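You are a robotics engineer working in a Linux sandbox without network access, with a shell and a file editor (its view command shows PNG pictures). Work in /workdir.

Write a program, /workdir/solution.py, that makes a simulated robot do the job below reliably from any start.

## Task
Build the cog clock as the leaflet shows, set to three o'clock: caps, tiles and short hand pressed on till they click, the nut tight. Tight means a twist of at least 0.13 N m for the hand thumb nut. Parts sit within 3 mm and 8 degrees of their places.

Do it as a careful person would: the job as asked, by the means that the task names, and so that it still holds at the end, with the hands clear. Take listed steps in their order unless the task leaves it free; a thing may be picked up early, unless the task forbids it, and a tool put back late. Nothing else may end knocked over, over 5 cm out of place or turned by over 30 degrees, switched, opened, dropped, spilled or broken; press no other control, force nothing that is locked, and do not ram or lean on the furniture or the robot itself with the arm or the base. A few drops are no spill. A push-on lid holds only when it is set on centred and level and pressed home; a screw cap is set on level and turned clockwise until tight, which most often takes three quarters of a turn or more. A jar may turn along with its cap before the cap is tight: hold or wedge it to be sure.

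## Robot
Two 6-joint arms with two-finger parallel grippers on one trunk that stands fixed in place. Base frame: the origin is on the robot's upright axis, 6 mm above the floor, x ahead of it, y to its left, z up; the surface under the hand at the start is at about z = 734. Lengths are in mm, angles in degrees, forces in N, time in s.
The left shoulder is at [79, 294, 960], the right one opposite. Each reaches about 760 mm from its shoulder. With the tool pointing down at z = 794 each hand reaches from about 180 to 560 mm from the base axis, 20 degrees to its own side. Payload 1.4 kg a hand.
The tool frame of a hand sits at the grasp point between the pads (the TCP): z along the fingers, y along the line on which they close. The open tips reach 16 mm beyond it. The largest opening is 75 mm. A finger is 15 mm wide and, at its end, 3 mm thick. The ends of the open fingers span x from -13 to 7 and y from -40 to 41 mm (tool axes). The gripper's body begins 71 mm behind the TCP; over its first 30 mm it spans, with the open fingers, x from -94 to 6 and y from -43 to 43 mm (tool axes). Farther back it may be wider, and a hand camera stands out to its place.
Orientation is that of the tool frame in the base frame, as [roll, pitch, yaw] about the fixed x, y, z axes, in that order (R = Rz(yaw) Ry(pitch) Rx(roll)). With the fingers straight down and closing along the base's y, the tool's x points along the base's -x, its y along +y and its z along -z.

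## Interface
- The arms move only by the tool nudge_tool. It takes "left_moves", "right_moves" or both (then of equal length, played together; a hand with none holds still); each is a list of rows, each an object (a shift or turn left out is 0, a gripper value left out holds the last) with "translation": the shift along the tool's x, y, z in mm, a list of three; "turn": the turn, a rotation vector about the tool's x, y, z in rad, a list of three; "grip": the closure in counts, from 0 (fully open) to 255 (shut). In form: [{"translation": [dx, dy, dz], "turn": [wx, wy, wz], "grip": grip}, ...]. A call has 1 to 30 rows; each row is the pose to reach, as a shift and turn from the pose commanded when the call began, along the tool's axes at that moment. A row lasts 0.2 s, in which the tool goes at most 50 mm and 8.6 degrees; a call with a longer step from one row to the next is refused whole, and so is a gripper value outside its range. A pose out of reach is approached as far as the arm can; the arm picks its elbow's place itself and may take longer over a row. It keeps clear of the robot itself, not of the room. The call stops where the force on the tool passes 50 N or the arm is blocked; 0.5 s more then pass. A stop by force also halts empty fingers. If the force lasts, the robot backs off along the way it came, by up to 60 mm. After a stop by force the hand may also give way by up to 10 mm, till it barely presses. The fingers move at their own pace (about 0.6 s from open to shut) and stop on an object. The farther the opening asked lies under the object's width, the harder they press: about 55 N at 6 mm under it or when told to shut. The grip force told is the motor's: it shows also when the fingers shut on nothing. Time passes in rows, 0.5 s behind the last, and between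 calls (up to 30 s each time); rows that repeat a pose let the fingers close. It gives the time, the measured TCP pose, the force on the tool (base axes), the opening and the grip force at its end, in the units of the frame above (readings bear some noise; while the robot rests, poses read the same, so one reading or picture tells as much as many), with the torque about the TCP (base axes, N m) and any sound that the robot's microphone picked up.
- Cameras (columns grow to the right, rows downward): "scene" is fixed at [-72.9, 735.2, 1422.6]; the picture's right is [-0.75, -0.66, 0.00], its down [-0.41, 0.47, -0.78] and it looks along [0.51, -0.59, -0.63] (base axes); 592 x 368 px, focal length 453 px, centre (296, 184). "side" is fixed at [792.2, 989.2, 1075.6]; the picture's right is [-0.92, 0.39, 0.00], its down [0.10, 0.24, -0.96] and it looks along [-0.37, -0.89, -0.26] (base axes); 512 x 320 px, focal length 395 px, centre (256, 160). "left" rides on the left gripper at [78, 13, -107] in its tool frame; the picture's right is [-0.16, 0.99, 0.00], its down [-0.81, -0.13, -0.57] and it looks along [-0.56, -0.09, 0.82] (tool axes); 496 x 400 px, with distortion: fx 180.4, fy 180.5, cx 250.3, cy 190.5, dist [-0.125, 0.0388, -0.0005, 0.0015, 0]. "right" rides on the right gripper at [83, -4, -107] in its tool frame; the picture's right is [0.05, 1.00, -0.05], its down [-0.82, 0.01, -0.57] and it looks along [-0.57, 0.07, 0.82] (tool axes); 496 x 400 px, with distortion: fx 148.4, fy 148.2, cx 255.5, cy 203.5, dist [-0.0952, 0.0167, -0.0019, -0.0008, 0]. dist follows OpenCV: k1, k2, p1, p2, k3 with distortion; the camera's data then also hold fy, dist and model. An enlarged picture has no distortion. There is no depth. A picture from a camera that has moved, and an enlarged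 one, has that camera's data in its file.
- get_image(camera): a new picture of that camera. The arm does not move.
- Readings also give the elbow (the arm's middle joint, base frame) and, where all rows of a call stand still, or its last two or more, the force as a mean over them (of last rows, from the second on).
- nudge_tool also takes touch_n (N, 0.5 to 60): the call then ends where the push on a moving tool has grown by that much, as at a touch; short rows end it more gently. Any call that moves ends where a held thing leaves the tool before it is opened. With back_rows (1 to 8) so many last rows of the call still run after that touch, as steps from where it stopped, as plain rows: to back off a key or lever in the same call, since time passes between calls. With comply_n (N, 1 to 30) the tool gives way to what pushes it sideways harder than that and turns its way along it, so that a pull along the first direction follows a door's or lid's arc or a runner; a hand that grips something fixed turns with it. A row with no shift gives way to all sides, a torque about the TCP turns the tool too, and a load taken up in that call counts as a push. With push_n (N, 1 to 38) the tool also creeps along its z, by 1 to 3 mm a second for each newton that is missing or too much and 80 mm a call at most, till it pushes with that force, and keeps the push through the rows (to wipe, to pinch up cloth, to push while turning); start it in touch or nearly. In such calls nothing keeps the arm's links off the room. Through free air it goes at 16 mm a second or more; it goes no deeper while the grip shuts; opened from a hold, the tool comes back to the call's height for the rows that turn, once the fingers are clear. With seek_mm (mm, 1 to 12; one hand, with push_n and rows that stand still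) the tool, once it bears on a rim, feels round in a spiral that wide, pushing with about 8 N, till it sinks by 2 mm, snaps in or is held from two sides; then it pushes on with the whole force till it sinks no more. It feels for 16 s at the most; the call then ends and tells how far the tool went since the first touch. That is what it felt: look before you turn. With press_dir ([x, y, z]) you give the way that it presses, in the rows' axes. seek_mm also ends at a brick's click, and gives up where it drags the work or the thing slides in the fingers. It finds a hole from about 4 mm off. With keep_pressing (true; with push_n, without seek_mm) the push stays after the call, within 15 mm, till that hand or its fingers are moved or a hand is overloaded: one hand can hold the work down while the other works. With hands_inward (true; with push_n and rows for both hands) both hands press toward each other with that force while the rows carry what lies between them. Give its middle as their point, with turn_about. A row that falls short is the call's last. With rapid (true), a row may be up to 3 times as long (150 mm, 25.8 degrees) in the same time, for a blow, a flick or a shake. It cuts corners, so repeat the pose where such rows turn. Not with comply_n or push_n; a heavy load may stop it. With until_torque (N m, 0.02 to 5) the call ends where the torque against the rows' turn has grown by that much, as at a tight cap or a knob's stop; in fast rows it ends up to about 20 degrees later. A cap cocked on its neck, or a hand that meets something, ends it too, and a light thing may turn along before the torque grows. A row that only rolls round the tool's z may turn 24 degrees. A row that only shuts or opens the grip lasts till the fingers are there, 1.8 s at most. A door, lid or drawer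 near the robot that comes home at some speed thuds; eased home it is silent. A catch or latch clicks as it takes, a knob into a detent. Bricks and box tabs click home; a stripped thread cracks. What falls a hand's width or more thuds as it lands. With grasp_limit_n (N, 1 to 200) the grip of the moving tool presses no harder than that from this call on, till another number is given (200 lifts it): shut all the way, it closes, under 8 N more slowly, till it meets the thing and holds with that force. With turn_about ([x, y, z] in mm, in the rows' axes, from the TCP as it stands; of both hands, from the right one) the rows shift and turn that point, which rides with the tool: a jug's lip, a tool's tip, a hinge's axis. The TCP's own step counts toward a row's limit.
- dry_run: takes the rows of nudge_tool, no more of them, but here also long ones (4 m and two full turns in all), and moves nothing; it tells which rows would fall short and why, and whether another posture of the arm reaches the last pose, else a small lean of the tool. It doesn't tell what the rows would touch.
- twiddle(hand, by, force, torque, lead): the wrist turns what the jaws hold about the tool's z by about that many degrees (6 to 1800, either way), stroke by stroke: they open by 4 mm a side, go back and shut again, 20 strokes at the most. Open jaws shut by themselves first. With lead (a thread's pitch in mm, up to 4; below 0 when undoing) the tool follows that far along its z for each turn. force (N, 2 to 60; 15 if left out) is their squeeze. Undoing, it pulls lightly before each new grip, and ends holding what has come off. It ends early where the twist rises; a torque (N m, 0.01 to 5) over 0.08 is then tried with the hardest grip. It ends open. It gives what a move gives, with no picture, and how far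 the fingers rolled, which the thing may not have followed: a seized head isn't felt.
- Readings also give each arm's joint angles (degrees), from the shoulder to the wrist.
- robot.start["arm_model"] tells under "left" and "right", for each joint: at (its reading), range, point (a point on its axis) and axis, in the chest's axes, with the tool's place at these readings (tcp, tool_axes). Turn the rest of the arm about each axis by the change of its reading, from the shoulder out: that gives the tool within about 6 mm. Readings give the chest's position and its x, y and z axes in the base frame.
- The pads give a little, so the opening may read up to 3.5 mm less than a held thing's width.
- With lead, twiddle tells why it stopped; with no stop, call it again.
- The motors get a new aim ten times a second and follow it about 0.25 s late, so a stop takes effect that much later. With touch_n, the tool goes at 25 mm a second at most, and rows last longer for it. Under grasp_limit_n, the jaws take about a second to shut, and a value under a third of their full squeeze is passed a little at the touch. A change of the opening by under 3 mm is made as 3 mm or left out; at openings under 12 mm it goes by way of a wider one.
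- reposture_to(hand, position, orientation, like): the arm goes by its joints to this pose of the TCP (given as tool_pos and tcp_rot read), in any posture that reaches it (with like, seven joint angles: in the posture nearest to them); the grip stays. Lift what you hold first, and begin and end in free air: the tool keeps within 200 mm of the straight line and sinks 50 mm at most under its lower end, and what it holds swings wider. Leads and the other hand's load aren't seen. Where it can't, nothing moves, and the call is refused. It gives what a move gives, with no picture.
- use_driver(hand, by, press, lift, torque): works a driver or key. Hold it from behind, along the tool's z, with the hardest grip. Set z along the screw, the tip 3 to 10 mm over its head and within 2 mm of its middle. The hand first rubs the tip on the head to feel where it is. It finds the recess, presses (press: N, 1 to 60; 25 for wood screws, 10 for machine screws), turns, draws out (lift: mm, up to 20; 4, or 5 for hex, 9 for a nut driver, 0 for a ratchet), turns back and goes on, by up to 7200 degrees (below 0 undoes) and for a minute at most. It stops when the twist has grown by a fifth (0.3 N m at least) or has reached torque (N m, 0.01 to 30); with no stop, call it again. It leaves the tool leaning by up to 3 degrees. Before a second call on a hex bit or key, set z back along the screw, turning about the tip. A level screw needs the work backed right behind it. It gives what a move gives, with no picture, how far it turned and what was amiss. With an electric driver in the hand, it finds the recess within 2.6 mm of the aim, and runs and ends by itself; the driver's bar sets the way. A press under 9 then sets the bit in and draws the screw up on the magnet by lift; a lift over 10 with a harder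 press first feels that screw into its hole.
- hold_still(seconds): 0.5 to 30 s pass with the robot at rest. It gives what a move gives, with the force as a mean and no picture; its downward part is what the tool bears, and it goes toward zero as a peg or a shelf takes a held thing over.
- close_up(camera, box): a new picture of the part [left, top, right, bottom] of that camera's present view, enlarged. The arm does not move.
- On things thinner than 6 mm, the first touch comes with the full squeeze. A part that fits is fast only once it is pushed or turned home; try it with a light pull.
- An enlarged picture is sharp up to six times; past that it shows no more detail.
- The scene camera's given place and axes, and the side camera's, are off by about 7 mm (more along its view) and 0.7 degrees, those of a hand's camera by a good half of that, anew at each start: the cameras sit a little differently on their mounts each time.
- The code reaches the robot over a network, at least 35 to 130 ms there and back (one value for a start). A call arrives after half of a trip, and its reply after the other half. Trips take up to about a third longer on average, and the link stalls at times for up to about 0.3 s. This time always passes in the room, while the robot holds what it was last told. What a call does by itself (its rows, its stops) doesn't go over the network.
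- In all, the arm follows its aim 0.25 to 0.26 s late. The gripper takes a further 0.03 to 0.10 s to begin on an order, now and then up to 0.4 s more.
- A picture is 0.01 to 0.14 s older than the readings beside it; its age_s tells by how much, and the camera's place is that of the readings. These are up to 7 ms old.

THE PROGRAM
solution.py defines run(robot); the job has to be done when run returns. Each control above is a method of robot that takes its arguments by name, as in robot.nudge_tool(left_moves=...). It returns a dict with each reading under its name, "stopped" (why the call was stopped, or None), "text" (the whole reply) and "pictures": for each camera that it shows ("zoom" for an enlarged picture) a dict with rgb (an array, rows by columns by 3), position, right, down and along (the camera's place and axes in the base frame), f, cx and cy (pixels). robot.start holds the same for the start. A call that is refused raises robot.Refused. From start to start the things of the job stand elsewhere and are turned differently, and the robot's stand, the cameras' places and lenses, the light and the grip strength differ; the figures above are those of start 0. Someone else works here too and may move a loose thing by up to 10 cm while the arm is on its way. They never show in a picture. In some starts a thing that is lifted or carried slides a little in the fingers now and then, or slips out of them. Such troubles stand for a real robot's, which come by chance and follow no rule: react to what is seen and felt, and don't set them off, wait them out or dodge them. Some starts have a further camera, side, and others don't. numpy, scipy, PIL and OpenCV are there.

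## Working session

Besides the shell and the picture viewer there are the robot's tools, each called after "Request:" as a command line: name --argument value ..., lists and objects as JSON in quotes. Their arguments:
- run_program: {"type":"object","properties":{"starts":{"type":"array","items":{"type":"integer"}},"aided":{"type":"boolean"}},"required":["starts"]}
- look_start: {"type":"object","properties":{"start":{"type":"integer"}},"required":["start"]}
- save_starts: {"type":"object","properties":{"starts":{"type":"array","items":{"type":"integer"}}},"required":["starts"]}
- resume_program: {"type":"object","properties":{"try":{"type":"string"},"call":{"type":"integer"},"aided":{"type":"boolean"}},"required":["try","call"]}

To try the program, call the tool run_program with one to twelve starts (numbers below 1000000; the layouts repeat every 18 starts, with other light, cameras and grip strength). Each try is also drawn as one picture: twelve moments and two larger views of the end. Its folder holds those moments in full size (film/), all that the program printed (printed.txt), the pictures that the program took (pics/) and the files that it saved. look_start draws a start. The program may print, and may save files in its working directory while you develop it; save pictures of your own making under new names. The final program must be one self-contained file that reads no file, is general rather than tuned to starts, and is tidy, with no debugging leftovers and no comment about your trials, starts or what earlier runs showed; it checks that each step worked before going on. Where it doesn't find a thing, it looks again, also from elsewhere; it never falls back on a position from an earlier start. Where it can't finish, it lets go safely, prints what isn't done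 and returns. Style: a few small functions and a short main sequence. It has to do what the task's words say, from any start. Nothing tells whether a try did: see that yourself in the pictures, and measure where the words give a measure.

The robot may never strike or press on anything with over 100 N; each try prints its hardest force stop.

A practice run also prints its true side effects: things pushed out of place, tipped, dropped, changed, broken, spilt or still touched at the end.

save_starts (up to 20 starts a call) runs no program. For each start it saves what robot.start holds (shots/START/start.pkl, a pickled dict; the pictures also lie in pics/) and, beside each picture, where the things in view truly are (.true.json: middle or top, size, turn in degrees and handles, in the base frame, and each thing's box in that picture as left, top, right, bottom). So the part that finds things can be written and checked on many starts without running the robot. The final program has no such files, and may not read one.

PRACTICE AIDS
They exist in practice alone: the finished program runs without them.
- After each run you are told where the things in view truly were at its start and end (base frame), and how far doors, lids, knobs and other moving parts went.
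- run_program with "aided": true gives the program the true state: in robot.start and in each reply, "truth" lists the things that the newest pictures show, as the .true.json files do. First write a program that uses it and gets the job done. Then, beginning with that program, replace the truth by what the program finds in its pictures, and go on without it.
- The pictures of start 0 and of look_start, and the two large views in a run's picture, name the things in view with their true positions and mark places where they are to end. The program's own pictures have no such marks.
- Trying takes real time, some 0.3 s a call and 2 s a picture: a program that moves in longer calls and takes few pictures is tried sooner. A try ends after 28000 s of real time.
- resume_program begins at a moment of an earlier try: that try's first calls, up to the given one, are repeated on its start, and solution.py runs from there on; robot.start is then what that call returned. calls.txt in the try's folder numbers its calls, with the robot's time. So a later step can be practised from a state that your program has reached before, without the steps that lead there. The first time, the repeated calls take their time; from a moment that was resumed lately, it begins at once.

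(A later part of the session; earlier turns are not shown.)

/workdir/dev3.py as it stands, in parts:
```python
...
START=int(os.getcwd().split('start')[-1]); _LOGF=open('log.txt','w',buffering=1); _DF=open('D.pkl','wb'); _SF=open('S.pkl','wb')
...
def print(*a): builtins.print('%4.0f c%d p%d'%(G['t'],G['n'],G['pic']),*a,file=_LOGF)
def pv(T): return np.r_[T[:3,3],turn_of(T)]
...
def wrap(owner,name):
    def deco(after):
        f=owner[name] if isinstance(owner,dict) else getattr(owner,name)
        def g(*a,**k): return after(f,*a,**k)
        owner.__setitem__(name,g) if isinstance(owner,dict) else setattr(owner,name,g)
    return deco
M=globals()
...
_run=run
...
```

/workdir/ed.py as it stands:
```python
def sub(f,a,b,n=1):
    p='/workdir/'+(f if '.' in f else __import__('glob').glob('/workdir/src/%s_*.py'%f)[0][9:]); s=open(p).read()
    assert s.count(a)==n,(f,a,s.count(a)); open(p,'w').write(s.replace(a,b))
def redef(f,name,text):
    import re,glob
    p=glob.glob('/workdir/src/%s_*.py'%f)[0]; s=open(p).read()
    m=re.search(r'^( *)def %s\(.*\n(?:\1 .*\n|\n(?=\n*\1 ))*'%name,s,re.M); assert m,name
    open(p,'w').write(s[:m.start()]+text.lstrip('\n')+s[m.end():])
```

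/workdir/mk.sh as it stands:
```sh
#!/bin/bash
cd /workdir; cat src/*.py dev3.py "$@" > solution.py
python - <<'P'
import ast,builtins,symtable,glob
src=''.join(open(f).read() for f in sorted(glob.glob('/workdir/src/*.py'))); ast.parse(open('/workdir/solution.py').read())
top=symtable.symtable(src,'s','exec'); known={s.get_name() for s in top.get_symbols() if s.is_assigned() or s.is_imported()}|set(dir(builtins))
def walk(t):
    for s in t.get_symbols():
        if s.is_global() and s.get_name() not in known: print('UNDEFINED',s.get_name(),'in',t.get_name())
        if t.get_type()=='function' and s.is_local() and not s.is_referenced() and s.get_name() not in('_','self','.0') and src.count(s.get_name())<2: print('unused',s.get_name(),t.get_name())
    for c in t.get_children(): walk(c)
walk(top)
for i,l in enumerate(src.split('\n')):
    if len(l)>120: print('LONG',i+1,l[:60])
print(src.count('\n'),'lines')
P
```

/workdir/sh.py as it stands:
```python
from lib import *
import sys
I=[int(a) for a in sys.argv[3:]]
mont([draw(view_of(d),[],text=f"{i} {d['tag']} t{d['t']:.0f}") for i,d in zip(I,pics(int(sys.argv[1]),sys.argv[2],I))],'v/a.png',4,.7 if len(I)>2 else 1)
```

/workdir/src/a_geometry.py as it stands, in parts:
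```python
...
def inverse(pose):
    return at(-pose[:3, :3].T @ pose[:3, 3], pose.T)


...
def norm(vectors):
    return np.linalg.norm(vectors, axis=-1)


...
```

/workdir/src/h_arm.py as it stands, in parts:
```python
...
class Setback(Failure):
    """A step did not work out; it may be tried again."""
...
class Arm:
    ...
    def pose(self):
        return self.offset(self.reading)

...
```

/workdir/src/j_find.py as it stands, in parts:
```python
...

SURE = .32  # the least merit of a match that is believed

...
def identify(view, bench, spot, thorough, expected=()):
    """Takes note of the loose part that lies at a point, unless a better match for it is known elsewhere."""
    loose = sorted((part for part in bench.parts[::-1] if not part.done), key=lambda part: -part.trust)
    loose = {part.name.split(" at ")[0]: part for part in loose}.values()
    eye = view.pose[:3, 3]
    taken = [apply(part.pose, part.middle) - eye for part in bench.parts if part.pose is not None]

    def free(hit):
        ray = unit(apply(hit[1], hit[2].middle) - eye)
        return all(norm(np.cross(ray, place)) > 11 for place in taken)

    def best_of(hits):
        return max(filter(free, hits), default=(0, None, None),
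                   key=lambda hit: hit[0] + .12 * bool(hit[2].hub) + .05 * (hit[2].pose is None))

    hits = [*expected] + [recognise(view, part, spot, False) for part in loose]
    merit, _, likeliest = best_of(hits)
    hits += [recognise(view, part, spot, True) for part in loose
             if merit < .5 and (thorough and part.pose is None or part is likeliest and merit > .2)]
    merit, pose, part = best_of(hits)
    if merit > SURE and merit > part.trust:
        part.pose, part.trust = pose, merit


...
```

```bash
cd /workdir && python - <<'P'
from ed import *
sub('j','SURE = .32  # the least merit of a match that is believed','SURE = .32  # the least merit of a match that is believed; less will do for cogs and caps, which little else mimics')
sub('j','    if merit > SURE and merit > part.trust:','    if part and merit > max(part.trust, SURE - .05 * (thorough and part.kind in ("cog", "cap"))):')
P
cat > t31.py <<'E'
LIMIT=5400
RNG=np.random.default_rng(START+M.get('SEED',0)); DROPS=set(RNG.choice(16,4,replace=False).tolist())
@wrap(M,'hover')
def _(f,a,seat,settle):
    i=a.bench.parts.index(a.part)
    if i in DROPS: DROPS.remove(i); G['drop']=True
    try: return f(a,seat,settle)
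    finally: G.pop('drop',None)
@wrap(Arm,'play')
def _(f,s,poses,*a,**k):
    if not(G.get('drop') and s.part and len(poses)>5): return f(s,poses,*a,**k)
    G.pop('drop'); r=np.array([norm(((P@s.hold)-s.bench.panel)[:2,3]) for P in poses]); d=np.array([norm((P-poses[-1])[:2,3]) for P in poses])
    ok=np.flatnonzero((r<150)&(d>10)); cut=RNG.choice(ok) if len(ok) else len(poses)//2
    f(s,list(poses[:cut+1])); w=s.opening; f(s,[s.aim]*3,w+14); f(s,[s.aim]*4,0)
    print('DROP',s.part.name,pv(inverse(s.bench.panel)@s.pose@s.hold)[:3]); raise Setback('injected slip')
def main(robot):
    M['tighten']=lambda arms,p:print('TIGHT skipped'); _run(robot)
E
./mk.sh t31.py; nproc; free -g | head -2; df -h /workdir | tail -1; du -sh runs
```

```text
1695 lines
2
               total        used        free      shared  buff/cache   available
Mem:               3           0           3           0           0           3
/dev/vda        252G   27G   55G  33% /
25G	runs
```

Request:
run_program --starts '[73,79,81,83,84,85,89,88,86,78,54,56]'

```text
start 73: the program ran to its end; ended at 923 s after 637 calls; force stops 0; side effects: none; picture: runs/047_start73/film.png
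truly, at the start (base frame, mm): copper cog wheel middle [555.0, 480.0, 750.0], turned 67.0 degrees; silver cog wheel middle [358.0, 378.0, 750.0], turned -29.0 degrees; teal cog wheel middle [702.0, 428.0, 740.0], turned 158.0 degrees; gold cog wheel middle [320.0, 505.0, 750.0], turned 158.0 degrees; red cog wheel middle [417.0, 476.0, 750.0], turned 46.0 degrees; blue cog wheel middle [483.0, 378.0, 750.0], turned 83.0 degrees; long clock hand middle [632.0, 18.0, 749.0], turned -45.0 degrees; arbor cap middle [471.0, 7.0, 750.0], turned -25.0 degrees; arbor cap middle [477.0, -93.0, 750.0], turned 132.0 degrees; number twelve tile middle [404.0, -194.0, 749.0], turned -70.0 degrees; number three tile middle [371.0, -112.0, 749.0], turned -18.0 degrees; number six tile middle [526.0, -6.0, 749.0], turned 125.0 degrees; number nine tile middle [490.0, -159.0, 749.0], turned 141.0 degrees; short clock hand middle [336.0, -32.0, 738.0], turned -87.0 degrees; hand thumb nut middle [347.0, 122.0, 749.0], turned 161.0 degrees; clock panel middle [500.0, 167.0, 788.0], turned -85.0 degrees
truly, at the end (base frame, mm): copper cog wheel middle [510.0, 208.0, 777.0], turned 41.0 degrees; silver cog wheel middle [518.0, 129.0, 777.0], turned -67.0 degrees; teal cog wheel middle [444.0, 162.0, 777.0], turned 137.0 degrees; gold cog wheel middle [537.0, 171.0, 789.0], turned 107.0 degrees; red cog wheel middle [464.0, 204.0, 789.0], turned 0.0 degrees; blue cog wheel middle [471.0, 124.0, 789.0], turned 53.0 degrees; long clock hand middle [523.0, 170.0, 816.0], turned 5.0 degrees; arbor cap middle [537.0, 171.0, 800.0], turned -7.0 degrees; arbor cap middle [464.0, 204.0, 800.0], turned -74.0 degrees; arbor cap middle [471.0, 124.0, 800.0], turned 142.0 degrees; number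 twelve tile middle [581.0, 175.0, 776.0], turned -85.0 degrees; number three tile middle [499.0, 76.0, 776.0], turned -85.0 degrees; number six tile middle [400.0, 158.0, 776.0], turned -84.0 degrees; number nine tile middle [482.0, 257.0, 776.0], turned -85.0 degrees; short clock hand middle [493.0, 146.0, 812.0], turned -85.0 degrees; hand thumb nut middle [491.0, 166.0, 832.0], turned 173.0 degrees

start 79: the program ran to its end; ended at 1341 s after 1162 calls; force stops 0; side effects: none; picture: runs/047_start79/film.png
truly, at the start (base frame, mm): copper cog wheel middle [235.0, 265.0, 761.0], turned -108.0 degrees; silver cog wheel middle [375.0, 286.0, 761.0], turned 164.0 degrees; teal cog wheel middle [442.0, 445.0, 761.0], turned -84.0 degrees; gold cog wheel middle [486.0, 293.0, 761.0], turned 132.0 degrees; red cog wheel middle [215.0, 358.0, 761.0], turned 94.0 degrees; blue cog wheel middle [336.0, 436.0, 761.0], turned 55.0 degrees; long clock hand middle [507.0, -121.0, 759.0], turned -140.0 degrees; arbor cap middle [414.0, -297.0, 750.0], turned 163.0 degrees; arbor cap middle [255.0, 13.0, 760.0], turned -59.0 degrees; arbor cap middle [258.0, -106.0, 750.0], turned 91.0 degrees; number twelve tile middle [296.0, -222.0, 760.0], turned 86.0 degrees; number three tile middle [431.0, -246.0, 760.0], turned -14.0 degrees; number six tile middle [319.0, -278.0, 760.0], turned 147.0 degrees; number nine tile middle [356.0, -135.0, 760.0], turned 156.0 degrees; short clock hand middle [297.0, -142.0, 759.0], turned -6.0 degrees; hand thumb nut middle [397.0, -127.0, 760.0], turned -145.0 degrees
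truly, at the end (base frame, mm): copper cog wheel middle [424.0, 139.0, 788.0], turned -59.0 degrees; silver cog wheel middle [434.0, 57.0, 789.0], turned -177.0 degrees; teal cog wheel middle [358.0, 89.0, 788.0], turned -143.0 degrees; gold cog wheel middle [453.0, 101.0, 801.0], turned 110.0 degrees; red cog wheel middle [377.0, 133.0, 801.0], turned -11.0 degrees; blue cog wheel middle [387.0, 51.0, 801.0], turned -12.0 degrees; long clock hand middle [438.0, 99.0, 828.0], turned 7.0 degrees; arbor cap middle [387.0, 51.0, 812.0], turned -147.0 degrees; arbor cap middle [452.0, 101.0, 812.0], turned -27.0 degrees; arbor cap middle [377.0, 133.0, 812.0], turned -131.0 degrees; number twelve tile middle [498.0, 106.0, 787.0], turned -83.0 degrees; number three tile middle [416.0, 2.0, 787.0], turned -83.0 degrees; number six tile middle [313.0, 83.0, 787.0], turned -83.0 degrees; number nine tile middle [394.0, 187.0, 787.0], turned -83.0 degrees; short clock hand middle [408.0, 74.0, 824.0], turned -83.0 degrees; hand thumb nut middle [422.0, 75.0, 791.0], turned -54.0 degrees

start 81: the program ran to its end; ended at 984 s after 637 calls; force stops 0; side effects: none; picture: runs/047_start81/film.png
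truly, at the start (base frame, mm): copper cog wheel middle [246.0, 302.0, 754.0], turned 107.0 degrees; silver cog wheel middle [468.0, 410.0, 756.0], turned -18.0 degrees; teal cog wheel middle [581.0, 270.0, 752.0], turned -52.0 degrees; gold cog wheel middle [314.0, 369.0, 756.0], turned 89.0 degrees; red cog wheel middle [400.0, 249.0, 756.0], turned 109.0 degrees; blue cog wheel middle [450.0, 324.0, 756.0], turned -69.0 degrees; long clock hand middle [595.0, -153.0, 754.0], turned 24.0 degrees; arbor cap middle [508.0, -245.0, 756.0], turned 103.0 degrees; arbor cap middle [303.0, 43.0, 756.0], turned -107.0 degrees; arbor cap middle [365.0, -56.0, 756.0], turned 81.0 degrees; number twelve tile middle [400.0, -269.0, 755.0], turned -36.0 degrees; number three tile middle [292.0, -8.0, 755.0], turned -105.0 degrees; number six tile middle [427.0, -308.0, 751.0], turned 82.0 degrees; number nine tile middle [339.0, -269.0, 755.0], turned 104.0 degrees; short clock hand middle [458.0, -87.0, 755.0], turned 51.0 degrees; hand thumb nut middle [368.0, -135.0, 755.0], turned 143.0 degrees
truly, at the end (base frame, mm): copper cog wheel middle [455.0, 117.0, 784.0], turned 131.0 degrees; silver cog wheel middle [463.0, 35.0, 784.0], turned -55.0 degrees; teal cog wheel middle [387.0, 70.0, 784.0], turned -37.0 degrees; gold cog wheel middle [483.0, 78.0, 796.0], turned 17.0 degrees; red cog wheel middle [407.0, 113.0, 796.0], turned 85.0 degrees; blue cog wheel middle [415.0, 30.0, 796.0], turned -168.0 degrees; long clock hand middle [469.0, 77.0, 824.0], turned 5.0 degrees; arbor cap middle [415.0, 30.0, 808.0], turned 172.0 degrees; arbor cap middle [483.0, 78.0, 808.0], turned 17.0 degrees; arbor cap middle [407.0, 113.0, 808.0], turned 98.0 degrees; number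 twelve tile middle [529.0, 82.0, 782.0], turned -85.0 degrees; number three tile middle [444.0, -20.0, 782.0], turned -85.0 degrees; number six tile middle [341.0, 65.0, 782.0], turned -85.0 degrees; number nine tile middle [427.0, 167.0, 782.0], turned -85.0 degrees; short clock hand middle [437.0, 53.0, 820.0], turned -85.0 degrees; hand thumb nut middle [435.0, 74.0, 842.0], turned 142.0 degrees

start 83: the program ran to its end; ended at 1074 s after 668 calls; force stops 0; side effects: none; picture: runs/047_start83/film.png
truly, at the start (base frame, mm): copper cog wheel middle [564.0, 444.0, 753.0], turned 103.0 degrees; silver cog wheel middle [492.0, 387.0, 753.0], turned -83.0 degrees; teal cog wheel middle [350.0, 289.0, 753.0], turned -80.0 degrees; gold cog wheel middle [394.0, 490.0, 749.0], turned -44.0 degrees; red cog wheel middle [335.0, 208.0, 748.0], turned -40.0 degrees; blue cog wheel middle [606.0, 334.0, 753.0], turned 82.0 degrees; long clock hand middle [630.0, 0.0, 751.0], turned -127.0 degrees; arbor cap middle [382.0, -118.0, 742.0], turned -136.0 degrees; arbor cap middle [385.0, 90.0, 753.0], turned -126.0 degrees; number twelve tile middle [464.0, -97.0, 752.0], turned 142.0 degrees; number three tile middle [538.0, -59.0, 752.0], turned 65.0 degrees; number six tile middle [474.0, -260.0, 741.0], turned 174.0 degrees; number nine tile middle [401.0, -264.0, 741.0], turned 99.0 degrees; short clock hand middle [586.0, -235.0, 741.0], turned 171.0 degrees; clock panel middle [537.0, 134.0, 793.0], turned -83.0 degrees; clock board middle [522.0, 133.0, 742.0], turned -83.0 degrees
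truly, at the end (base frame, mm): copper cog wheel middle [546.0, 177.0, 781.0], turned 73.0 degrees; silver cog wheel middle [555.0, 94.0, 781.0], turned -114.0 degrees; teal cog wheel middle [478.0, 127.0, 781.0], turned -95.0 degrees; gold cog wheel middle [574.0, 138.0, 794.0], turned -137.0 degrees; red cog wheel middle [498.0, 172.0, 794.0], turned -30.0 degrees; blue cog wheel middle [507.0, 89.0, 794.0], turned 48.0 degrees; long clock hand middle [560.0, 137.0, 822.0], turned 6.0 degrees; arbor cap middle [498.0, 172.0, 805.0], turned 69.0 degrees; arbor cap middle [507.0, 89.0, 805.0], turned -159.0 degrees; arbor cap middle [574.0, 139.0, 805.0], turned -113.0 degrees; number twelve tile middle [621.0, 144.0, 780.0], turned -84.0 degrees; number three tile middle [537.0, 39.0, 780.0], turned -84.0 degrees; number six tile middle [432.0, 123.0, 780.0], turned -84.0 degrees; number nine tile middle [516.0, 228.0, 780.0], turned -83.0 degrees; short clock hand middle [529.0, 112.0, 818.0], turned -84.0 degrees; hand thumb nut middle [526.0, 133.0, 839.0], turned 176.0 degrees

start 84: the program ran to its end; ended at 1221 s after 747 calls; force stops 0; side effects: none; picture: runs/047_start84/film.png
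truly, at the start (base frame, mm): copper cog wheel middle [406.0, 201.0, 752.0], turned -10.0 degrees; silver cog wheel middle [542.0, 182.0, 752.0], turned -118.0 degrees; teal cog wheel middle [456.0, 295.0, 752.0], turned 85.0 degrees; gold cog wheel middle [458.0, 375.0, 752.0], turned 73.0 degrees; red cog wheel middle [545.0, 358.0, 752.0], turned -124.0 degrees; blue cog wheel middle [328.0, 232.0, 752.0], turned 159.0 degrees; long clock hand middle [505.0, -175.0, 750.0], turned -82.0 degrees; arbor cap middle [247.0, -304.0, 741.0], turned -86.0 degrees; arbor cap middle [298.0, -242.0, 751.0], turned 139.0 degrees; arbor cap middle [367.0, -300.0, 751.0], turned 31.0 degrees; number twelve tile middle [290.0, -153.0, 751.0], turned -47.0 degrees; number three tile middle [286.0, -321.0, 751.0], turned 68.0 degrees; number six tile middle [336.0, -199.0, 751.0], turned 46.0 degrees; number nine tile middle [299.0, -4.0, 751.0], turned -14.0 degrees; short clock hand middle [420.0, -191.0, 750.0], turned 102.0 degrees; hand thumb nut middle [421.0, -272.0, 751.0], turned -123.0 degrees
truly, at the end (base frame, mm): copper cog wheel middle [487.0, 200.0, 780.0], turned -23.0 degrees; silver cog wheel middle [445.0, 127.0, 780.0], turned -173.0 degrees; teal cog wheel middle [403.0, 200.0, 780.0], turned 23.0 degrees; gold cog wheel middle [487.0, 151.0, 793.0], turned 6.0 degrees; red cog wheel middle [446.0, 225.0, 793.0], turned 168.0 degrees; blue cog wheel middle [403.0, 152.0, 793.0], turned 94.0 degrees; long clock hand middle [475.0, 159.0, 821.0], turned -30.0 degrees; arbor cap middle [487.0, 151.0, 804.0], turned 18.0 degrees; arbor cap middle [403.0, 151.0, 804.0], turned 111.0 degrees; arbor cap middle [445.0, 224.0, 804.0], turned 48.0 degrees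; number twelve tile middle [527.0, 127.0, 778.0], turned -120.0 degrees; number three tile middle [397.0, 93.0, 778.0], turned -120.0 degrees; number six tile middle [363.0, 223.0, 778.0], turned -120.0 degrees; number nine tile middle [493.0, 258.0, 778.0], turned -120.0 degrees; short clock hand middle [434.0, 157.0, 816.0], turned -120.0 degrees; hand thumb nut middle [445.0, 175.0, 838.0], turned -56.0 degrees

start 85: the program ran to its end; ended at 1034 s after 660 calls; force stops 0; side effects: none; picture: runs/047_start85/film.png
truly, at the start (base frame, mm): copper cog wheel middle [287.0, 448.0, 751.0], turned 33.0 degrees; silver cog wheel middle [531.0, 463.0, 751.0], turned 126.0 degrees; teal cog wheel middle [453.0, 384.0, 751.0], turned 20.0 degrees; gold cog wheel middle [528.0, 394.0, 751.0], turned -102.0 degrees; red cog wheel middle [324.0, 351.0, 751.0], turned -16.0 degrees; blue cog wheel middle [471.0, 512.0, 751.0], turned 63.0 degrees; long clock hand middle [615.0, -81.0, 749.0], turned -107.0 degrees; arbor cap middle [434.0, -189.0, 751.0], turned -107.0 degrees; arbor cap middle [333.0, -78.0, 751.0], turned 168.0 degrees; number twelve tile middle [339.0, -181.0, 750.0], turned 61.0 degrees; number three tile middle [372.0, -258.0, 740.0], turned -176.0 degrees; number six tile middle [287.0, 159.0, 740.0], turned -4.0 degrees; number nine tile middle [397.0, -34.0, 750.0], turned -103.0 degrees; short clock hand middle [493.0, -44.0, 750.0], turned -154.0 degrees; hand thumb nut middle [393.0, -71.0, 750.0], turned 125.0 degrees; clock panel middle [468.0, 184.0, 790.0], turned -85.0 degrees
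truly, at the end (base frame, mm): copper cog wheel middle [480.0, 230.0, 779.0], turned -13.0 degrees; silver cog wheel middle [486.0, 148.0, 779.0], turned 88.0 degrees; teal cog wheel middle [412.0, 183.0, 779.0], turned 11.0 degrees; gold cog wheel middle [506.0, 192.0, 791.0], turned -133.0 degrees; red cog wheel middle [432.0, 226.0, 791.0], turned -43.0 degrees; blue cog wheel middle [439.0, 144.0, 791.0], turned 11.0 degrees; long clock hand middle [492.0, 190.0, 818.0], turned 5.0 degrees; arbor cap middle [507.0, 192.0, 802.0], turned -117.0 degrees; arbor cap middle [439.0, 145.0, 802.0], turned -75.0 degrees; arbor cap middle [432.0, 227.0, 802.0], turned 175.0 degrees; number twelve tile middle [552.0, 195.0, 777.0], turned -85.0 degrees; number three tile middle [467.0, 95.0, 777.0], turned -86.0 degrees; number six tile middle [366.0, 180.0, 777.0], turned -85.0 degrees; number nine tile middle [451.0, 281.0, 777.0], turned -85.0 degrees; short clock hand middle [461.0, 167.0, 815.0], turned -85.0 degrees; hand thumb nut middle [459.0, 188.0, 836.0], turned 133.0 degrees

start 89: the program ran to its end; ended at 721 s after 405 calls; force stops 0; side effects: cogs gold on the floor; cogs panel hangs over the edge; picture: runs/047_start89/film.png
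truly, at the start (base frame, mm): copper cog wheel middle [407.0, 493.0, 755.0], turned -49.0 degrees; silver cog wheel middle [490.0, 409.0, 755.0], turned 37.0 degrees; teal cog wheel middle [678.0, 177.0, 744.0], turned -84.0 degrees; gold cog wheel middle [314.0, 172.0, 750.0], turned -172.0 degrees; red cog wheel middle [315.0, 442.0, 755.0], turned 92.0 degrees; blue cog wheel middle [348.0, 310.0, 755.0], turned 95.0 degrees; long clock hand middle [636.0, -12.0, 753.0], turned -54.0 degrees; arbor cap middle [349.0, -92.0, 743.0], turned 90.0 degrees; number twelve tile middle [454.0, -134.0, 754.0], turned 107.0 degrees; number three tile middle [425.0, 18.0, 754.0], turned -145.0 degrees; number six tile middle [406.0, -156.0, 754.0], turned -98.0 degrees; number nine tile middle [386.0, -75.0, 754.0], turned -37.0 degrees; short clock hand middle [503.0, -33.0, 753.0], turned -146.0 degrees; hand thumb nut middle [397.0, -203.0, 754.0], turned -71.0 degrees; clock panel middle [503.0, 163.0, 792.0], turned -83.0 degrees; clock board middle [489.0, 162.0, 744.0], turned -83.0 degrees
truly, at the end (base frame, mm): copper cog wheel middle [407.0, 493.0, 755.0], turned -49.0 degrees; silver cog wheel middle [490.0, 409.0, 755.0], turned 37.0 degrees; teal cog wheel middle [417.0, 314.0, 755.0], turned -43.0 degrees; gold cog wheel middle [254.0, 224.0, 4.0], turned 48.0 degrees; red cog wheel middle [315.0, 442.0, 755.0], turned 92.0 degrees; blue cog wheel middle [348.0, 310.0, 755.0], turned 95.0 degrees; long clock hand middle [636.0, -12.0, 753.0], turned -54.0 degrees; arbor cap middle [571.0, -218.0, 743.0], turned -34.0 degrees; arbor cap middle [349.0, -92.0, 743.0], turned 90.0 degrees; arbor cap middle [538.0, -181.0, 754.0], turned -177.0 degrees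; number twelve tile middle [453.0, -134.0, 754.0], turned 107.0 degrees; number three tile middle [425.0, 18.0, 754.0], turned -145.0 degrees; number six tile middle [406.0, -156.0, 754.0], turned -98.0 degrees; number nine tile middle [386.0, -75.0, 754.0], turned -37.0 degrees; short clock hand middle [503.0, -33.0, 753.0], turned -146.0 degrees; hand thumb nut middle [397.0, -203.0, 754.0], turned -71.0 degrees

start 88: the program ran to its end; ended at 982 s after 616 calls; force stops 0; side effects: none; picture: runs/047_start88/film.png
truly, at the start (base frame, mm): copper cog wheel middle [320.0, 219.0, 752.0], turned -25.0 degrees; silver cog wheel middle [536.0, 275.0, 752.0], turned 146.0 degrees; teal cog wheel middle [666.0, 395.0, 741.0], turned 127.0 degrees; gold cog wheel middle [289.0, 403.0, 751.0], turned -168.0 degrees; red cog wheel middle [302.0, 145.0, 752.0], turned 176.0 degrees; blue cog wheel middle [422.0, 363.0, 752.0], turned -76.0 degrees; long clock hand middle [606.0, -103.0, 750.0], turned 64.0 degrees; arbor cap middle [485.0, -176.0, 751.0], turned -154.0 degrees; arbor cap middle [311.0, -143.0, 751.0], turned -100.0 degrees; arbor cap middle [305.0, -48.0, 751.0], turned 1.0 degrees; number twelve tile middle [348.0, -335.0, 745.0], turned -52.0 degrees; number three tile middle [448.0, -114.0, 751.0], turned -109.0 degrees; number six tile middle [291.0, 28.0, 748.0], turned -33.0 degrees; number nine tile middle [421.0, -288.0, 751.0], turned -117.0 degrees; short clock hand middle [303.0, -209.0, 750.0], turned 100.0 degrees; hand thumb nut middle [374.0, -199.0, 751.0], turned -4.0 degrees
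truly, at the end (base frame, mm): copper cog wheel middle [475.0, 96.0, 780.0], turned -12.0 degrees; silver cog wheel middle [475.0, 11.0, 780.0], turned 115.0 degrees; teal cog wheel middle [402.0, 54.0, 780.0], turned 84.0 degrees; gold cog wheel middle [500.0, 54.0, 793.0], turned 80.0 degrees; red cog wheel middle [426.0, 96.0, 793.0], turned -168.0 degrees; blue cog wheel middle [427.0, 11.0, 793.0], turned -125.0 degrees; long clock hand middle [485.0, 54.0, 822.0], turned 1.0 degrees; arbor cap middle [426.0, 96.0, 805.0], turned -121.0 degrees; arbor cap middle [427.0, 11.0, 805.0], turned -99.0 degrees; arbor cap middle [500.0, 54.0, 805.0], turned 34.0 degrees; number twelve tile middle [547.0, 54.0, 779.0], turned -89.0 degrees; number three tile middle [452.0, -43.0, 779.0], turned -90.0 degrees; number six tile middle [354.0, 53.0, 779.0], turned -90.0 degrees; number nine tile middle [450.0, 150.0, 779.0], turned -89.0 degrees; short clock hand middle [451.0, 32.0, 817.0], turned -90.0 degrees; hand thumb nut middle [451.0, 54.0, 840.0], turned 23.0 degrees

start 86: the program ran to its end; ended at 969 s after 622 calls; force stops 0; side effects: none; picture: runs/047_start86/film.png
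truly, at the start (base frame, mm): copper cog wheel middle [516.0, 353.0, 765.0], turned -136.0 degrees; silver cog wheel middle [411.0, 388.0, 765.0], turned -19.0 degrees; teal cog wheel middle [705.0, 320.0, 761.0], turned -27.0 degrees; gold cog wheel middle [643.0, 397.0, 765.0], turned 110.0 degrees; red cog wheel middle [407.0, 295.0, 765.0], turned 173.0 degrees; blue cog wheel middle [532.0, 450.0, 765.0], turned 79.0 degrees; long clock hand middle [685.0, -57.0, 763.0], turned 44.0 degrees; arbor cap middle [499.0, -92.0, 765.0], turned -91.0 degrees; arbor cap middle [603.0, -124.0, 765.0], turned -154.0 degrees; arbor cap middle [364.0, -180.0, 755.0], turned -99.0 degrees; number twelve tile middle [429.0, -234.0, 764.0], turned -166.0 degrees; number three tile middle [435.0, -80.0, 764.0], turned -28.0 degrees; number six tile middle [419.0, -170.0, 764.0], turned -95.0 degrees; number nine tile middle [365.0, -241.0, 759.0], turned 100.0 degrees; short clock hand middle [364.0, -122.0, 764.0], turned 172.0 degrees; hand thumb nut middle [545.0, -67.0, 764.0], turned -179.0 degrees
truly, at the end (base frame, mm): copper cog wheel middle [559.0, 167.0, 794.0], turned -155.0 degrees; silver cog wheel middle [559.0, 82.0, 794.0], turned -55.0 degrees; teal cog wheel middle [485.0, 125.0, 794.0], turned -53.0 degrees; gold cog wheel middle [584.0, 125.0, 807.0], turned 82.0 degrees; red cog wheel middle [510.0, 168.0, 807.0], turned 161.0 degrees; blue cog wheel middle [510.0, 83.0, 807.0], turned 37.0 degrees; long clock hand middle [569.0, 125.0, 835.0], turned 0.0 degrees; arbor cap middle [510.0, 168.0, 818.0], turned -59.0 degrees; arbor cap middle [584.0, 125.0, 818.0], turned 173.0 degrees; arbor cap middle [510.0, 82.0, 818.0], turned -109.0 degrees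; number twelve tile middle [631.0, 124.0, 792.0], turned -90.0 degrees; number three tile middle [534.0, 28.0, 792.0], turned -90.0 degrees; number six tile middle [438.0, 125.0, 792.0], turned -91.0 degrees; number nine tile middle [535.0, 221.0, 792.0], turned -91.0 degrees; short clock hand middle [535.0, 103.0, 831.0], turned -90.0 degrees; hand thumb nut middle [535.0, 125.0, 853.0], turned 164.0 degrees

start 78: the program ran to its end; ended at 1042 s after 663 calls; force stops 0; side effects: none; picture: runs/047_start78/film.png
truly, at the start (base frame, mm): copper cog wheel middle [345.0, 302.0, 765.0], turned -170.0 degrees; silver cog wheel middle [534.0, 345.0, 765.0], turned -102.0 degrees; teal cog wheel middle [613.0, 391.0, 765.0], turned -92.0 degrees; gold cog wheel middle [473.0, 288.0, 765.0], turned 10.0 degrees; red cog wheel middle [524.0, 430.0, 765.0], turned -119.0 degrees; blue cog wheel middle [367.0, 497.0, 765.0], turned 10.0 degrees; long clock hand middle [565.0, -89.0, 764.0], turned 121.0 degrees; arbor cap middle [465.0, -159.0, 765.0], turned 167.0 degrees; arbor cap middle [305.0, -35.0, 754.0], turned 150.0 degrees; arbor cap middle [303.0, 13.0, 757.0], turned -77.0 degrees; number twelve tile middle [410.0, -183.0, 765.0], turned 127.0 degrees; number three tile middle [300.0, -78.0, 754.0], turned -34.0 degrees; number six tile middle [350.0, -238.0, 765.0], turned 42.0 degrees; number nine tile middle [393.0, -229.0, 765.0], turned 130.0 degrees; short clock hand middle [476.0, -88.0, 764.0], turned 28.0 degrees; hand thumb nut middle [368.0, -82.0, 765.0], turned -173.0 degrees
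truly, at the end (base frame, mm): copper cog wheel middle [500.0, 170.0, 794.0], turned -169.0 degrees; silver cog wheel middle [500.0, 85.0, 794.0], turned -132.0 degrees; teal cog wheel middle [427.0, 128.0, 794.0], turned -126.0 degrees; gold cog wheel middle [524.0, 128.0, 807.0], turned -6.0 degrees; red cog wheel middle [451.0, 170.0, 807.0], turned -150.0 degrees; blue cog wheel middle [451.0, 85.0, 807.0], turned -42.0 degrees; long clock hand middle [510.0, 128.0, 836.0], turned 1.0 degrees; arbor cap middle [451.0, 85.0, 818.0], turned -162.0 degrees; arbor cap middle [451.0, 170.0, 818.0], turned 131.0 degrees; arbor cap middle [525.0, 127.0, 818.0], turned 145.0 degrees; number twelve tile middle [572.0, 127.0, 792.0], turned -90.0 degrees; number three tile middle [476.0, 31.0, 792.0], turned -90.0 degrees; number six tile middle [379.0, 127.0, 792.0], turned -89.0 degrees; number nine tile middle [475.0, 223.0, 792.0], turned -90.0 degrees; short clock hand middle [475.0, 106.0, 831.0], turned -90.0 degrees; hand thumb nut middle [475.0, 127.0, 852.0], turned -149.0 degrees

start 54: the program ran to its end; ended at 1019 s after 643 calls; force stops 0; side effects: none; picture: runs/047_start54/film.png
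truly, at the start (base frame, mm): copper cog wheel middle [356.0, 362.0, 751.0], turned 98.0 degrees; silver cog wheel middle [398.0, 511.0, 751.0], turned 24.0 degrees; teal cog wheel middle [601.0, 396.0, 751.0], turned 64.0 degrees; gold cog wheel middle [353.0, 183.0, 751.0], turned -18.0 degrees; red cog wheel middle [336.0, 463.0, 751.0], turned 99.0 degrees; blue cog wheel middle [609.0, 528.0, 751.0], turned -113.0 degrees; long clock hand middle [700.0, 146.0, 738.0], turned -111.0 degrees; arbor cap middle [373.0, -29.0, 751.0], turned -169.0 degrees; arbor cap middle [450.0, -207.0, 751.0], turned -81.0 degrees; number twelve tile middle [516.0, 4.0, 750.0], turned -74.0 degrees; number three tile middle [380.0, -74.0, 750.0], turned 6.0 degrees; number six tile middle [340.0, 63.0, 743.0], turned -103.0 degrees; number nine tile middle [533.0, -199.0, 750.0], turned 155.0 degrees; short clock hand middle [415.0, -123.0, 750.0], turned 162.0 degrees; clock panel middle [515.0, 174.0, 791.0], turned -87.0 degrees; clock board middle [501.0, 173.0, 740.0], turned -87.0 degrees
truly, at the end (base frame, mm): copper cog wheel middle [526.0, 218.0, 780.0], turned 69.0 degrees; silver cog wheel middle [532.0, 132.0, 780.0], turned -15.0 degrees; teal cog wheel middle [455.0, 170.0, 780.0], turned 39.0 degrees; gold cog wheel middle [553.0, 176.0, 793.0], turned -20.0 degrees; red cog wheel middle [477.0, 215.0, 793.0], turned 75.0 degrees; blue cog wheel middle [482.0, 129.0, 793.0], turned -141.0 degrees; long clock hand middle [539.0, 176.0, 821.0], turned 4.0 degrees; arbor cap middle [554.0, 176.0, 805.0], turned 102.0 degrees; arbor cap middle [477.0, 215.0, 805.0], turned -136.0 degrees; arbor cap middle [482.0, 129.0, 805.0], turned -13.0 degrees; number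 twelve tile middle [601.0, 179.0, 778.0], turned -86.0 degrees; number three tile middle [510.0, 76.0, 778.0], turned -86.0 degrees; number six tile middle [407.0, 167.0, 778.0], turned -86.0 degrees; number nine tile middle [498.0, 270.0, 778.0], turned -87.0 degrees; short clock hand middle [506.0, 152.0, 817.0], turned -86.0 degrees; hand thumb nut middle [504.0, 173.0, 839.0], turned -157.0 degrees

start 56: the program ran to its end; ended at 1038 s after 644 calls; force stops 0; side effects: none; picture: runs/047_start56/film.png
truly, at the start (base frame, mm): copper cog wheel middle [353.0, 133.0, 746.0], turned -133.0 degrees; silver cog wheel middle [484.0, 184.0, 748.0], turned -42.0 degrees; teal cog wheel middle [669.0, 233.0, 748.0], turned 143.0 degrees; gold cog wheel middle [404.0, 323.0, 748.0], turned 48.0 degrees; red cog wheel middle [503.0, 276.0, 748.0], turned -160.0 degrees; blue cog wheel middle [581.0, 226.0, 748.0], turned -72.0 degrees; long clock hand middle [677.0, -288.0, 746.0], turned -104.0 degrees; arbor cap middle [449.0, -298.0, 747.0], turned 0.0 degrees; arbor cap middle [381.0, -110.0, 747.0], turned 69.0 degrees; number twelve tile middle [398.0, -287.0, 747.0], turned 51.0 degrees; number three tile middle [556.0, -414.0, 736.0], turned 116.0 degrees; number six tile middle [387.0, -161.0, 747.0], turned -32.0 degrees; number nine tile middle [385.0, -39.0, 747.0], turned 145.0 degrees; short clock hand middle [513.0, -244.0, 746.0], turned 91.0 degrees; hand thumb nut middle [508.0, -309.0, 747.0], turned 172.0 degrees; clock panel middle [545.0, -24.0, 787.0], turned -86.0 degrees
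truly, at the end (base frame, mm): copper cog wheel middle [558.0, 22.0, 776.0], turned -29.0 degrees; silver cog wheel middle [569.0, -61.0, 776.0], turned -84.0 degrees; teal cog wheel middle [492.0, -29.0, 776.0], turned 155.0 degrees; gold cog wheel middle [588.0, -17.0, 788.0], turned 19.0 degrees; red cog wheel middle [511.0, 15.0, 788.0], turned -149.0 degrees; blue cog wheel middle [521.0, -67.0, 788.0], turned -101.0 degrees; long clock hand middle [573.0, -19.0, 816.0], turned 7.0 degrees; arbor cap middle [521.0, -67.0, 799.0], turned 25.0 degrees; arbor cap middle [511.0, 16.0, 799.0], turned -50.0 degrees; arbor cap middle [588.0, -17.0, 799.0], turned 65.0 degrees; number twelve tile middle [634.0, -11.0, 774.0], turned -83.0 degrees; number three tile middle [551.0, -117.0, 774.0], turned -83.0 degrees; number six tile middle [446.0, -34.0, 774.0], turned -82.0 degrees; number nine tile middle [528.0, 71.0, 774.0], turned -83.0 degrees; short clock hand middle [542.0, -44.0, 812.0], turned -84.0 degrees; hand thumb nut middle [540.0, -23.0, 833.0], turned -162.0 degrees
```

```bash
cd /workdir && for d in runs/047_start*; do echo "== ${d##*_}"; grep -E "DROP|Trying|Not done|No click|TIGHT|END|Error|withdraw|   ! " $d/log.txt | grep -v "heard: snap$\|injected\|heard: thud$" | cut -c1-130 | awk -v m=12 '{a[NR]=$0} END{for(i=1;i<=NR;i++) if(i<=m-2||i>NR-2) print a[i]; else if(i==m-1) print "   ... " NR-m " more"}'; done
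```

```text
== start54
 273 c185 p110 DROP blue cog [-17.2  40.   70.2]
 273 c185 p110 Trying again: the blue cog is not in the fingers.
 331 c222 p126 DROP red cog [-71.6 -24.   48.6]
 331 c222 p126 Trying again: the red cog is not in the fingers.
 551 c363 p178 DROP cap at 12 [117.5 -92.2  -3.8]
 551 c363 p178 Trying again: the cap at 12 is not in the fingers.
 950 c591 p265 DROP long hand [-44.5  10.5  55.9]
 950 c591 p265 Trying again: the long hand is not in the fingers.
1014 c642 p292 TIGHT skipped
1019 c643 p292 END real 1534 s, in calls 1087, cpu 207 rss 193 panel moved [ 0.  -1.5  0.1]
== start56
 173 c118 p73 DROP teal cog [-35.9   4.5  77.8]
 173 c118 p73 Trying again: the teal cog is not in the fingers.
 418 c257 p128 DROP red cog [-136.4    9.9   22.1]
 418 c257 p128 Trying again: the red cog is not in the fingers.
 475 c296 p144 DROP gold cog [-77.3  62.8  30.5]
 475 c296 p144 Trying again: the gold cog is not in the fingers.
 669 c424 p192 DROP tile VI [  44.5 -118.9   13.7]
 669 c424 p192 Trying again: the tile VI is not in the fingers.
1032 c643 p266 TIGHT skipped
1038 c644 p266 END real 1714 s, in calls 1310, cpu 187 rss 192 panel moved [-1.8  4.2  3.1]
== start73
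 171 c116 p73 Trying again: the teal cog does not sit right in the fingers.
 308 c217 p117 DROP red cog [-68.3 -16.5  45.2]
 308 c217 p117 Trying again: the red cog is not in the fingers.
 383 c276 p143 DROP cap at 4 [ 93.2 -10.6  30.8]
 383 c276 p143 Trying again: the cap at 4 is not in the fingers.
 615 c432 p197 DROP tile VI [-101.6   24.6   21.4]
 615 c432 p197 Trying again: the tile VI is not in the fingers.
 719 c492 p216 DROP tile III [123.6 -15.3  20.3]
 719 c492 p216 Trying again: the tile III is not in the fingers.
 919 c636 p270 TIGHT skipped
 923 c637 p270 END real 1421 s, in calls 1062, cpu 148 rss 192 panel moved [ 1.2 -0.  -0.2]
== start78
 226 c160 p94 DROP copper cog [-62.9  14.4  48.4]
 226 c160 p94 Trying again: the copper cog is not in the fingers.
 338 c245 p134 DROP gold cog [-137.9   12.1   21.6]
 338 c245 p134 Trying again: the gold cog is not in the fingers.
 483 c337 p176 Trying again: the cap at 12 is hard to make out.
 581 c393 p190 DROP tile IX [ 56.  -47.6  49.4]
 581 c393 p190 Trying again: the tile IX is not in the fingers.
 977 c617 p262 DROP long hand [ 66.3 -59.   34.6]
 977 c617 p262 Trying again: the long hand is not in the fingers.
1038 c662 p284 TIGHT skipped
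1042 c663 p284 END real 1502 s, in calls 1110, cpu 174 rss 191 panel moved [ 0.1 -0.5  0.2]
== start79
 197 c136 p83 DROP silver cog [-132.9   26.4   15.9]
 197 c136 p83 Trying again: the silver cog is not in the fingers.
 621 c430 p207 DROP tile XII [49.8 17.3 50. ]
 621 c430 p207 Trying again: the tile XII is not in the fingers.
 688 c474 p219 DROP short hand [118.7 -78.9  27.3]
 688 c474 p219 Trying again: the short hand is not in the fingers.
 831 c561 p253 DROP nut [22.1  4.1 70.6]
 831 c561 p253 Trying again: the nut is not in the fingers.
1336 c1161 p769 Not done: the nut is nowhere to be seen. The nut is not tight; still to be put on: nut.
1341 c1162 p769 END real 1931 s, in calls 1451, cpu 286 rss 191 panel moved [ 1.3 -0.4 -0.1]
== start81
 194 c133 p86 DROP teal cog [-22.7  35.7  61.3]
 194 c133 p86 Trying again: the teal cog is not in the fingers.
 334 c227 p122 DROP blue cog [-112.1   42.9   17.6]
 334 c227 p122 Trying again: the blue cog is not in the fingers.
 469 c315 p164 DROP cap at 4 [104.5  14.3  27.5]
 469 c315 p164 Trying again: the cap at 4 is not in the fingers.
 903 c580 p250 DROP long hand [61.3 40.9 41.6]
 903 c580 p250 Trying again: the long hand is not in the fingers.
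 979 c636 p272 TIGHT skipped
 984 c637 p272 END real 1593 s, in calls 1211, cpu 164 rss 190 panel moved [-0.5 -1.  -0. ]
== start83
 166 c109 p64 DROP teal cog [-73.2 -71.   18.2]
 166 c109 p64 Trying again: the teal cog is not in the fingers.
 333 c227 p122 DROP red cog [-60.3 -85.6  20.7]
 333 c227 p122 Trying again: the red cog is not in the fingers.
 480 c333 p168 DROP cap at 12 [ 36.2 -99.1  18.1]
 480 c333 p168 Trying again: the cap at 12 is not in the fingers.
 565 c384 p184 DROP tile IX [ 32.9 -55.2  47.9]
 565 c384 p184 Trying again: the tile IX is not in the fingers.
1069 c667 p279 TIGHT skipped
1074 c668 p279 END real 1677 s, in calls 1309, cpu 170 rss 192 panel moved [-1.6 -9.2 -0.5]
== start84
 247 c170 p103 DROP copper cog [-66.   17.7  29.1]
 247 c170 p103 Trying again: the copper cog is not in the fingers.
 494 c341 p175 DROP cap at 12 [ 93.8 -33.9  24.4]
 494 c341 p175 Trying again: the cap at 12 is not in the fingers.
 646 c425 p199 DROP tile VI [ 87.6 -96.3  15.6]
 646 c425 p199 Trying again: the tile VI is not in the fingers.
 685 c450 p207 Trying again: the panel was not to be seen at its place.
 936 c594 p255 DROP long hand [84.4 75.7 25.6]
 936 c594 p255 Trying again: the long hand is not in the fingers.
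1026 c631 p268    ! nudge_tool heard: thud | stopped in row 5 (left hand): the held thing left the tool; the commanded pose is now
   ... 4 more
1217 c746 p318 TIGHT skipped
1221 c747 p318 END real 2012 s, in calls 1614, cpu 206 rss 191 panel moved [-158.4  -14.7  -26.1]
== start85
 170 c113 p69 DROP teal cog [-73. -10.  45.]
 170 c113 p69 Trying again: the teal cog is not in the fingers.
 225 c153 p93 Trying again: the teal cog does not go onto its pin.
 485 c334 p173 DROP cap at 8 [111.8 -54.7  16.8]
 485 c334 p173 Trying again: the cap at 8 is not in the fingers.
 510 c351 p176 Trying again: the fingers have missed the cap at 8.
 537 c365 p182 Trying again: the fingers have missed the cap at 8.
 665 c440 p208 DROP tile IX [-50.1   3.4  49. ]
 665 c440 p208 Trying again: the tile IX is not in the fingers.
 878 c559 p245 DROP short hand [62.7 20.2 48.2]
   ... 1 more
1029 c659 p291 TIGHT skipped
1034 c660 p291 END real 1828 s, in calls 1469, cpu 165 rss 192 panel moved [-4.3  1.5 -0.7]
== start86
 246 c169 p94 DROP copper cog [-121.4   19.8   22.4]
 246 c169 p94 Trying again: the copper cog is not in the fingers.
 468 c330 p162 DROP cap at 12 [114.3 -80.2  17.6]
 468 c330 p162 Trying again: the cap at 12 is not in the fingers.
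 674 c450 p201 DROP tile XII [110.2  12.7  28.4]
 674 c450 p201 Trying again: the tile XII is not in the fingers.
 940 c600 p258 DROP nut [66.  19.9 49.5]
 940 c600 p258 Trying again: the nut is not in the fingers.
 964 c621 p268 TIGHT skipped
 969 c622 p268 END real 1456 s, in calls 1035, cpu 190 rss 191 panel moved [ 1.7 -3.3 -0.3]
== start88
 254 c171 p105 DROP copper cog [-77.1  -7.7  48.1]
 254 c171 p105 Trying again: the copper cog is not in the fingers.
 420 c285 p157 DROP cap at 4 [ 88.4 -48.2  25. ]
 420 c285 p157 Trying again: the cap at 4 is not in the fingers.
 681 c443 p209 DROP tile III [141.6   1.3  17.2]
 681 c443 p209 Trying again: the tile III is not in the fingers.
 905 c569 p254 DROP long hand [43.5 32.2 42.5]
 905 c569 p254 Trying again: the long hand is not in the fingers.
 976 c615 p277 TIGHT skipped
 982 c616 p277 END real 1573 s, in calls 1182, cpu 175 rss 191 panel moved [ 0.3 -0.2  0. ]
== start89
 183 c135 p85 Trying again: the teal cog does not sit right in the fingers.
 229 c159 p95 Trying again: the panel was not to be seen at its place.
 277 c183 p105 Trying again: the panel was not to be seen at its place.
 326 c208 p115 Trying again: the panel was not to be seen at its place.
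 374 c233 p125 Trying again: the panel was not to be seen at its place.
 422 c256 p135 Trying again: the panel was not to be seen at its place.
 470 c280 p145 Trying again: the panel was not to be seen at its place.
 521 c308 p155 Trying again: the panel was not to be seen at its place.
 568 c331 p165 Trying again: the panel was not to be seen at its place.
 615 c354 p175 Trying again: the panel was not to be seen at its place.
   ... 2 more
 706 c400 p195 Not done: the teal cog could not be put on. The nut is not tight; still to be put on: teal cog, silver cog, copper 
 721 c405 p195 END real 1228 s, in calls 698, cpu 274 rss 192 panel moved [0. 0. 0.]
```

```bash
cd /workdir && grep -v "   no " runs/047_start89/log.txt | sed -n '1p;16,42p' | cut -c1-170; python sh.py 47 89 82 83 84 85 86 87 88 89 90 91 92 93
```

```text
  72 c47 p23 calibrated [487.4 155.9 779.7   0.    0.  -84.6] 0.924 [ 1.2 -0.3 -0.1  1.4  0.8 -0.9] [-1.9  0.7 -0.7  5.5 -1.7 -0.5]
 123 c90 p59   id gold cog [309. 168.] z-14.9 tilt 13 ( gold cog 0.52 gold cog 0.52 )
 135 c101 p68   id silver cog [489. 404.] z-1.0 tilt 0 ( silver cog 0.55 long hand 0.26 )
 140 c104 p70   id blue cog [343. 306.] z-0.3 tilt 0 ( blue cog 0.59 teal cog 0.33 )
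 140 c108 p74   id red cog [313. 437.] z-0.3 tilt 1 ( red cog 0.52 nut 0.42 )
 147 c113 p78   id copper cog [404. 488.] z-1.9 tilt 1 ( copper cog 0.58 nut 0.49 )
 153 c115 p79 surveyed [-374. -156.  375.  145.] missing []
 153 c115 p79 PART teal cog
 153 c115 p79  plan left lean 45/46 j4 46 STAGED cost 4.1
 159 c117 p80  search teal cog [692.  152.3 748.3]
 163 c120 p82   id teal cog [674. 167.] z-8.9 tilt 1 ( teal cog 0.54 blue cog 0.25 )
 163 c120 p82  plan left lean 35/36 j4 44 direct cost 2.6
 167 c122 p83   id teal cog [674. 169.] z-9.7 tilt 1 ( teal cog 0.48 teal cog 0.48 )
 176 c130 p83   creep [-2.  -1.2  1.1] 7 [1.1 0.2 0.1] F [ 9.8 -3.5  0.3]
 179 c133 p84   held 0.31 0.31 0.31 vis 1.0 open 15.2/9.0 14.5/46.1 [-0.1  0.1 -0.  -2.2  0.  -3.1]
 179 c133 p84   seatcost 2.1 j4 128
 183 c134 p84    ! nudge_tool heard: thud
 183 c135 p85   held 0.07 0.28 vis 1.0 open 15.2/9.0 14.5/45.9 [0. 0. 0. 0. 0. 0.]
 183 c135 p85 Trying again: the teal cog does not sit right in the fingers.
 193 c139 p85  set down teal cog [508.9 339.5 757.8]
 193 c139 p85  plan left lean 10/10 j4 80 direct cost 0.1
 196 c141 p86   id teal cog [509. 339.] z-1.9 tilt 0 ( teal cog 0.55 teal cog 0.55 )
 199 c143 p86   creep [ 0.1 -1.   1.9] 1 [ 0.5 -0.9  0.7] F [-1.   0.4  1.7]
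 202 c146 p87   held 0.18 0.18 0.46 vis 1.0 open 15.0/12.9 14.5/43.7 [ -1.8   0.1   0.2  30.9   0.2 171.5]
 202 c146 p87   seatcost 0.1 j4 93
 229 c159 p95 Trying again: the panel was not to be seen at its place.
 242 c163 p95  set down teal cog [407.2 350.1 757.8]
 242 c163 p95  plan left lean 10/10 j4 113 direct cost 0.1
```

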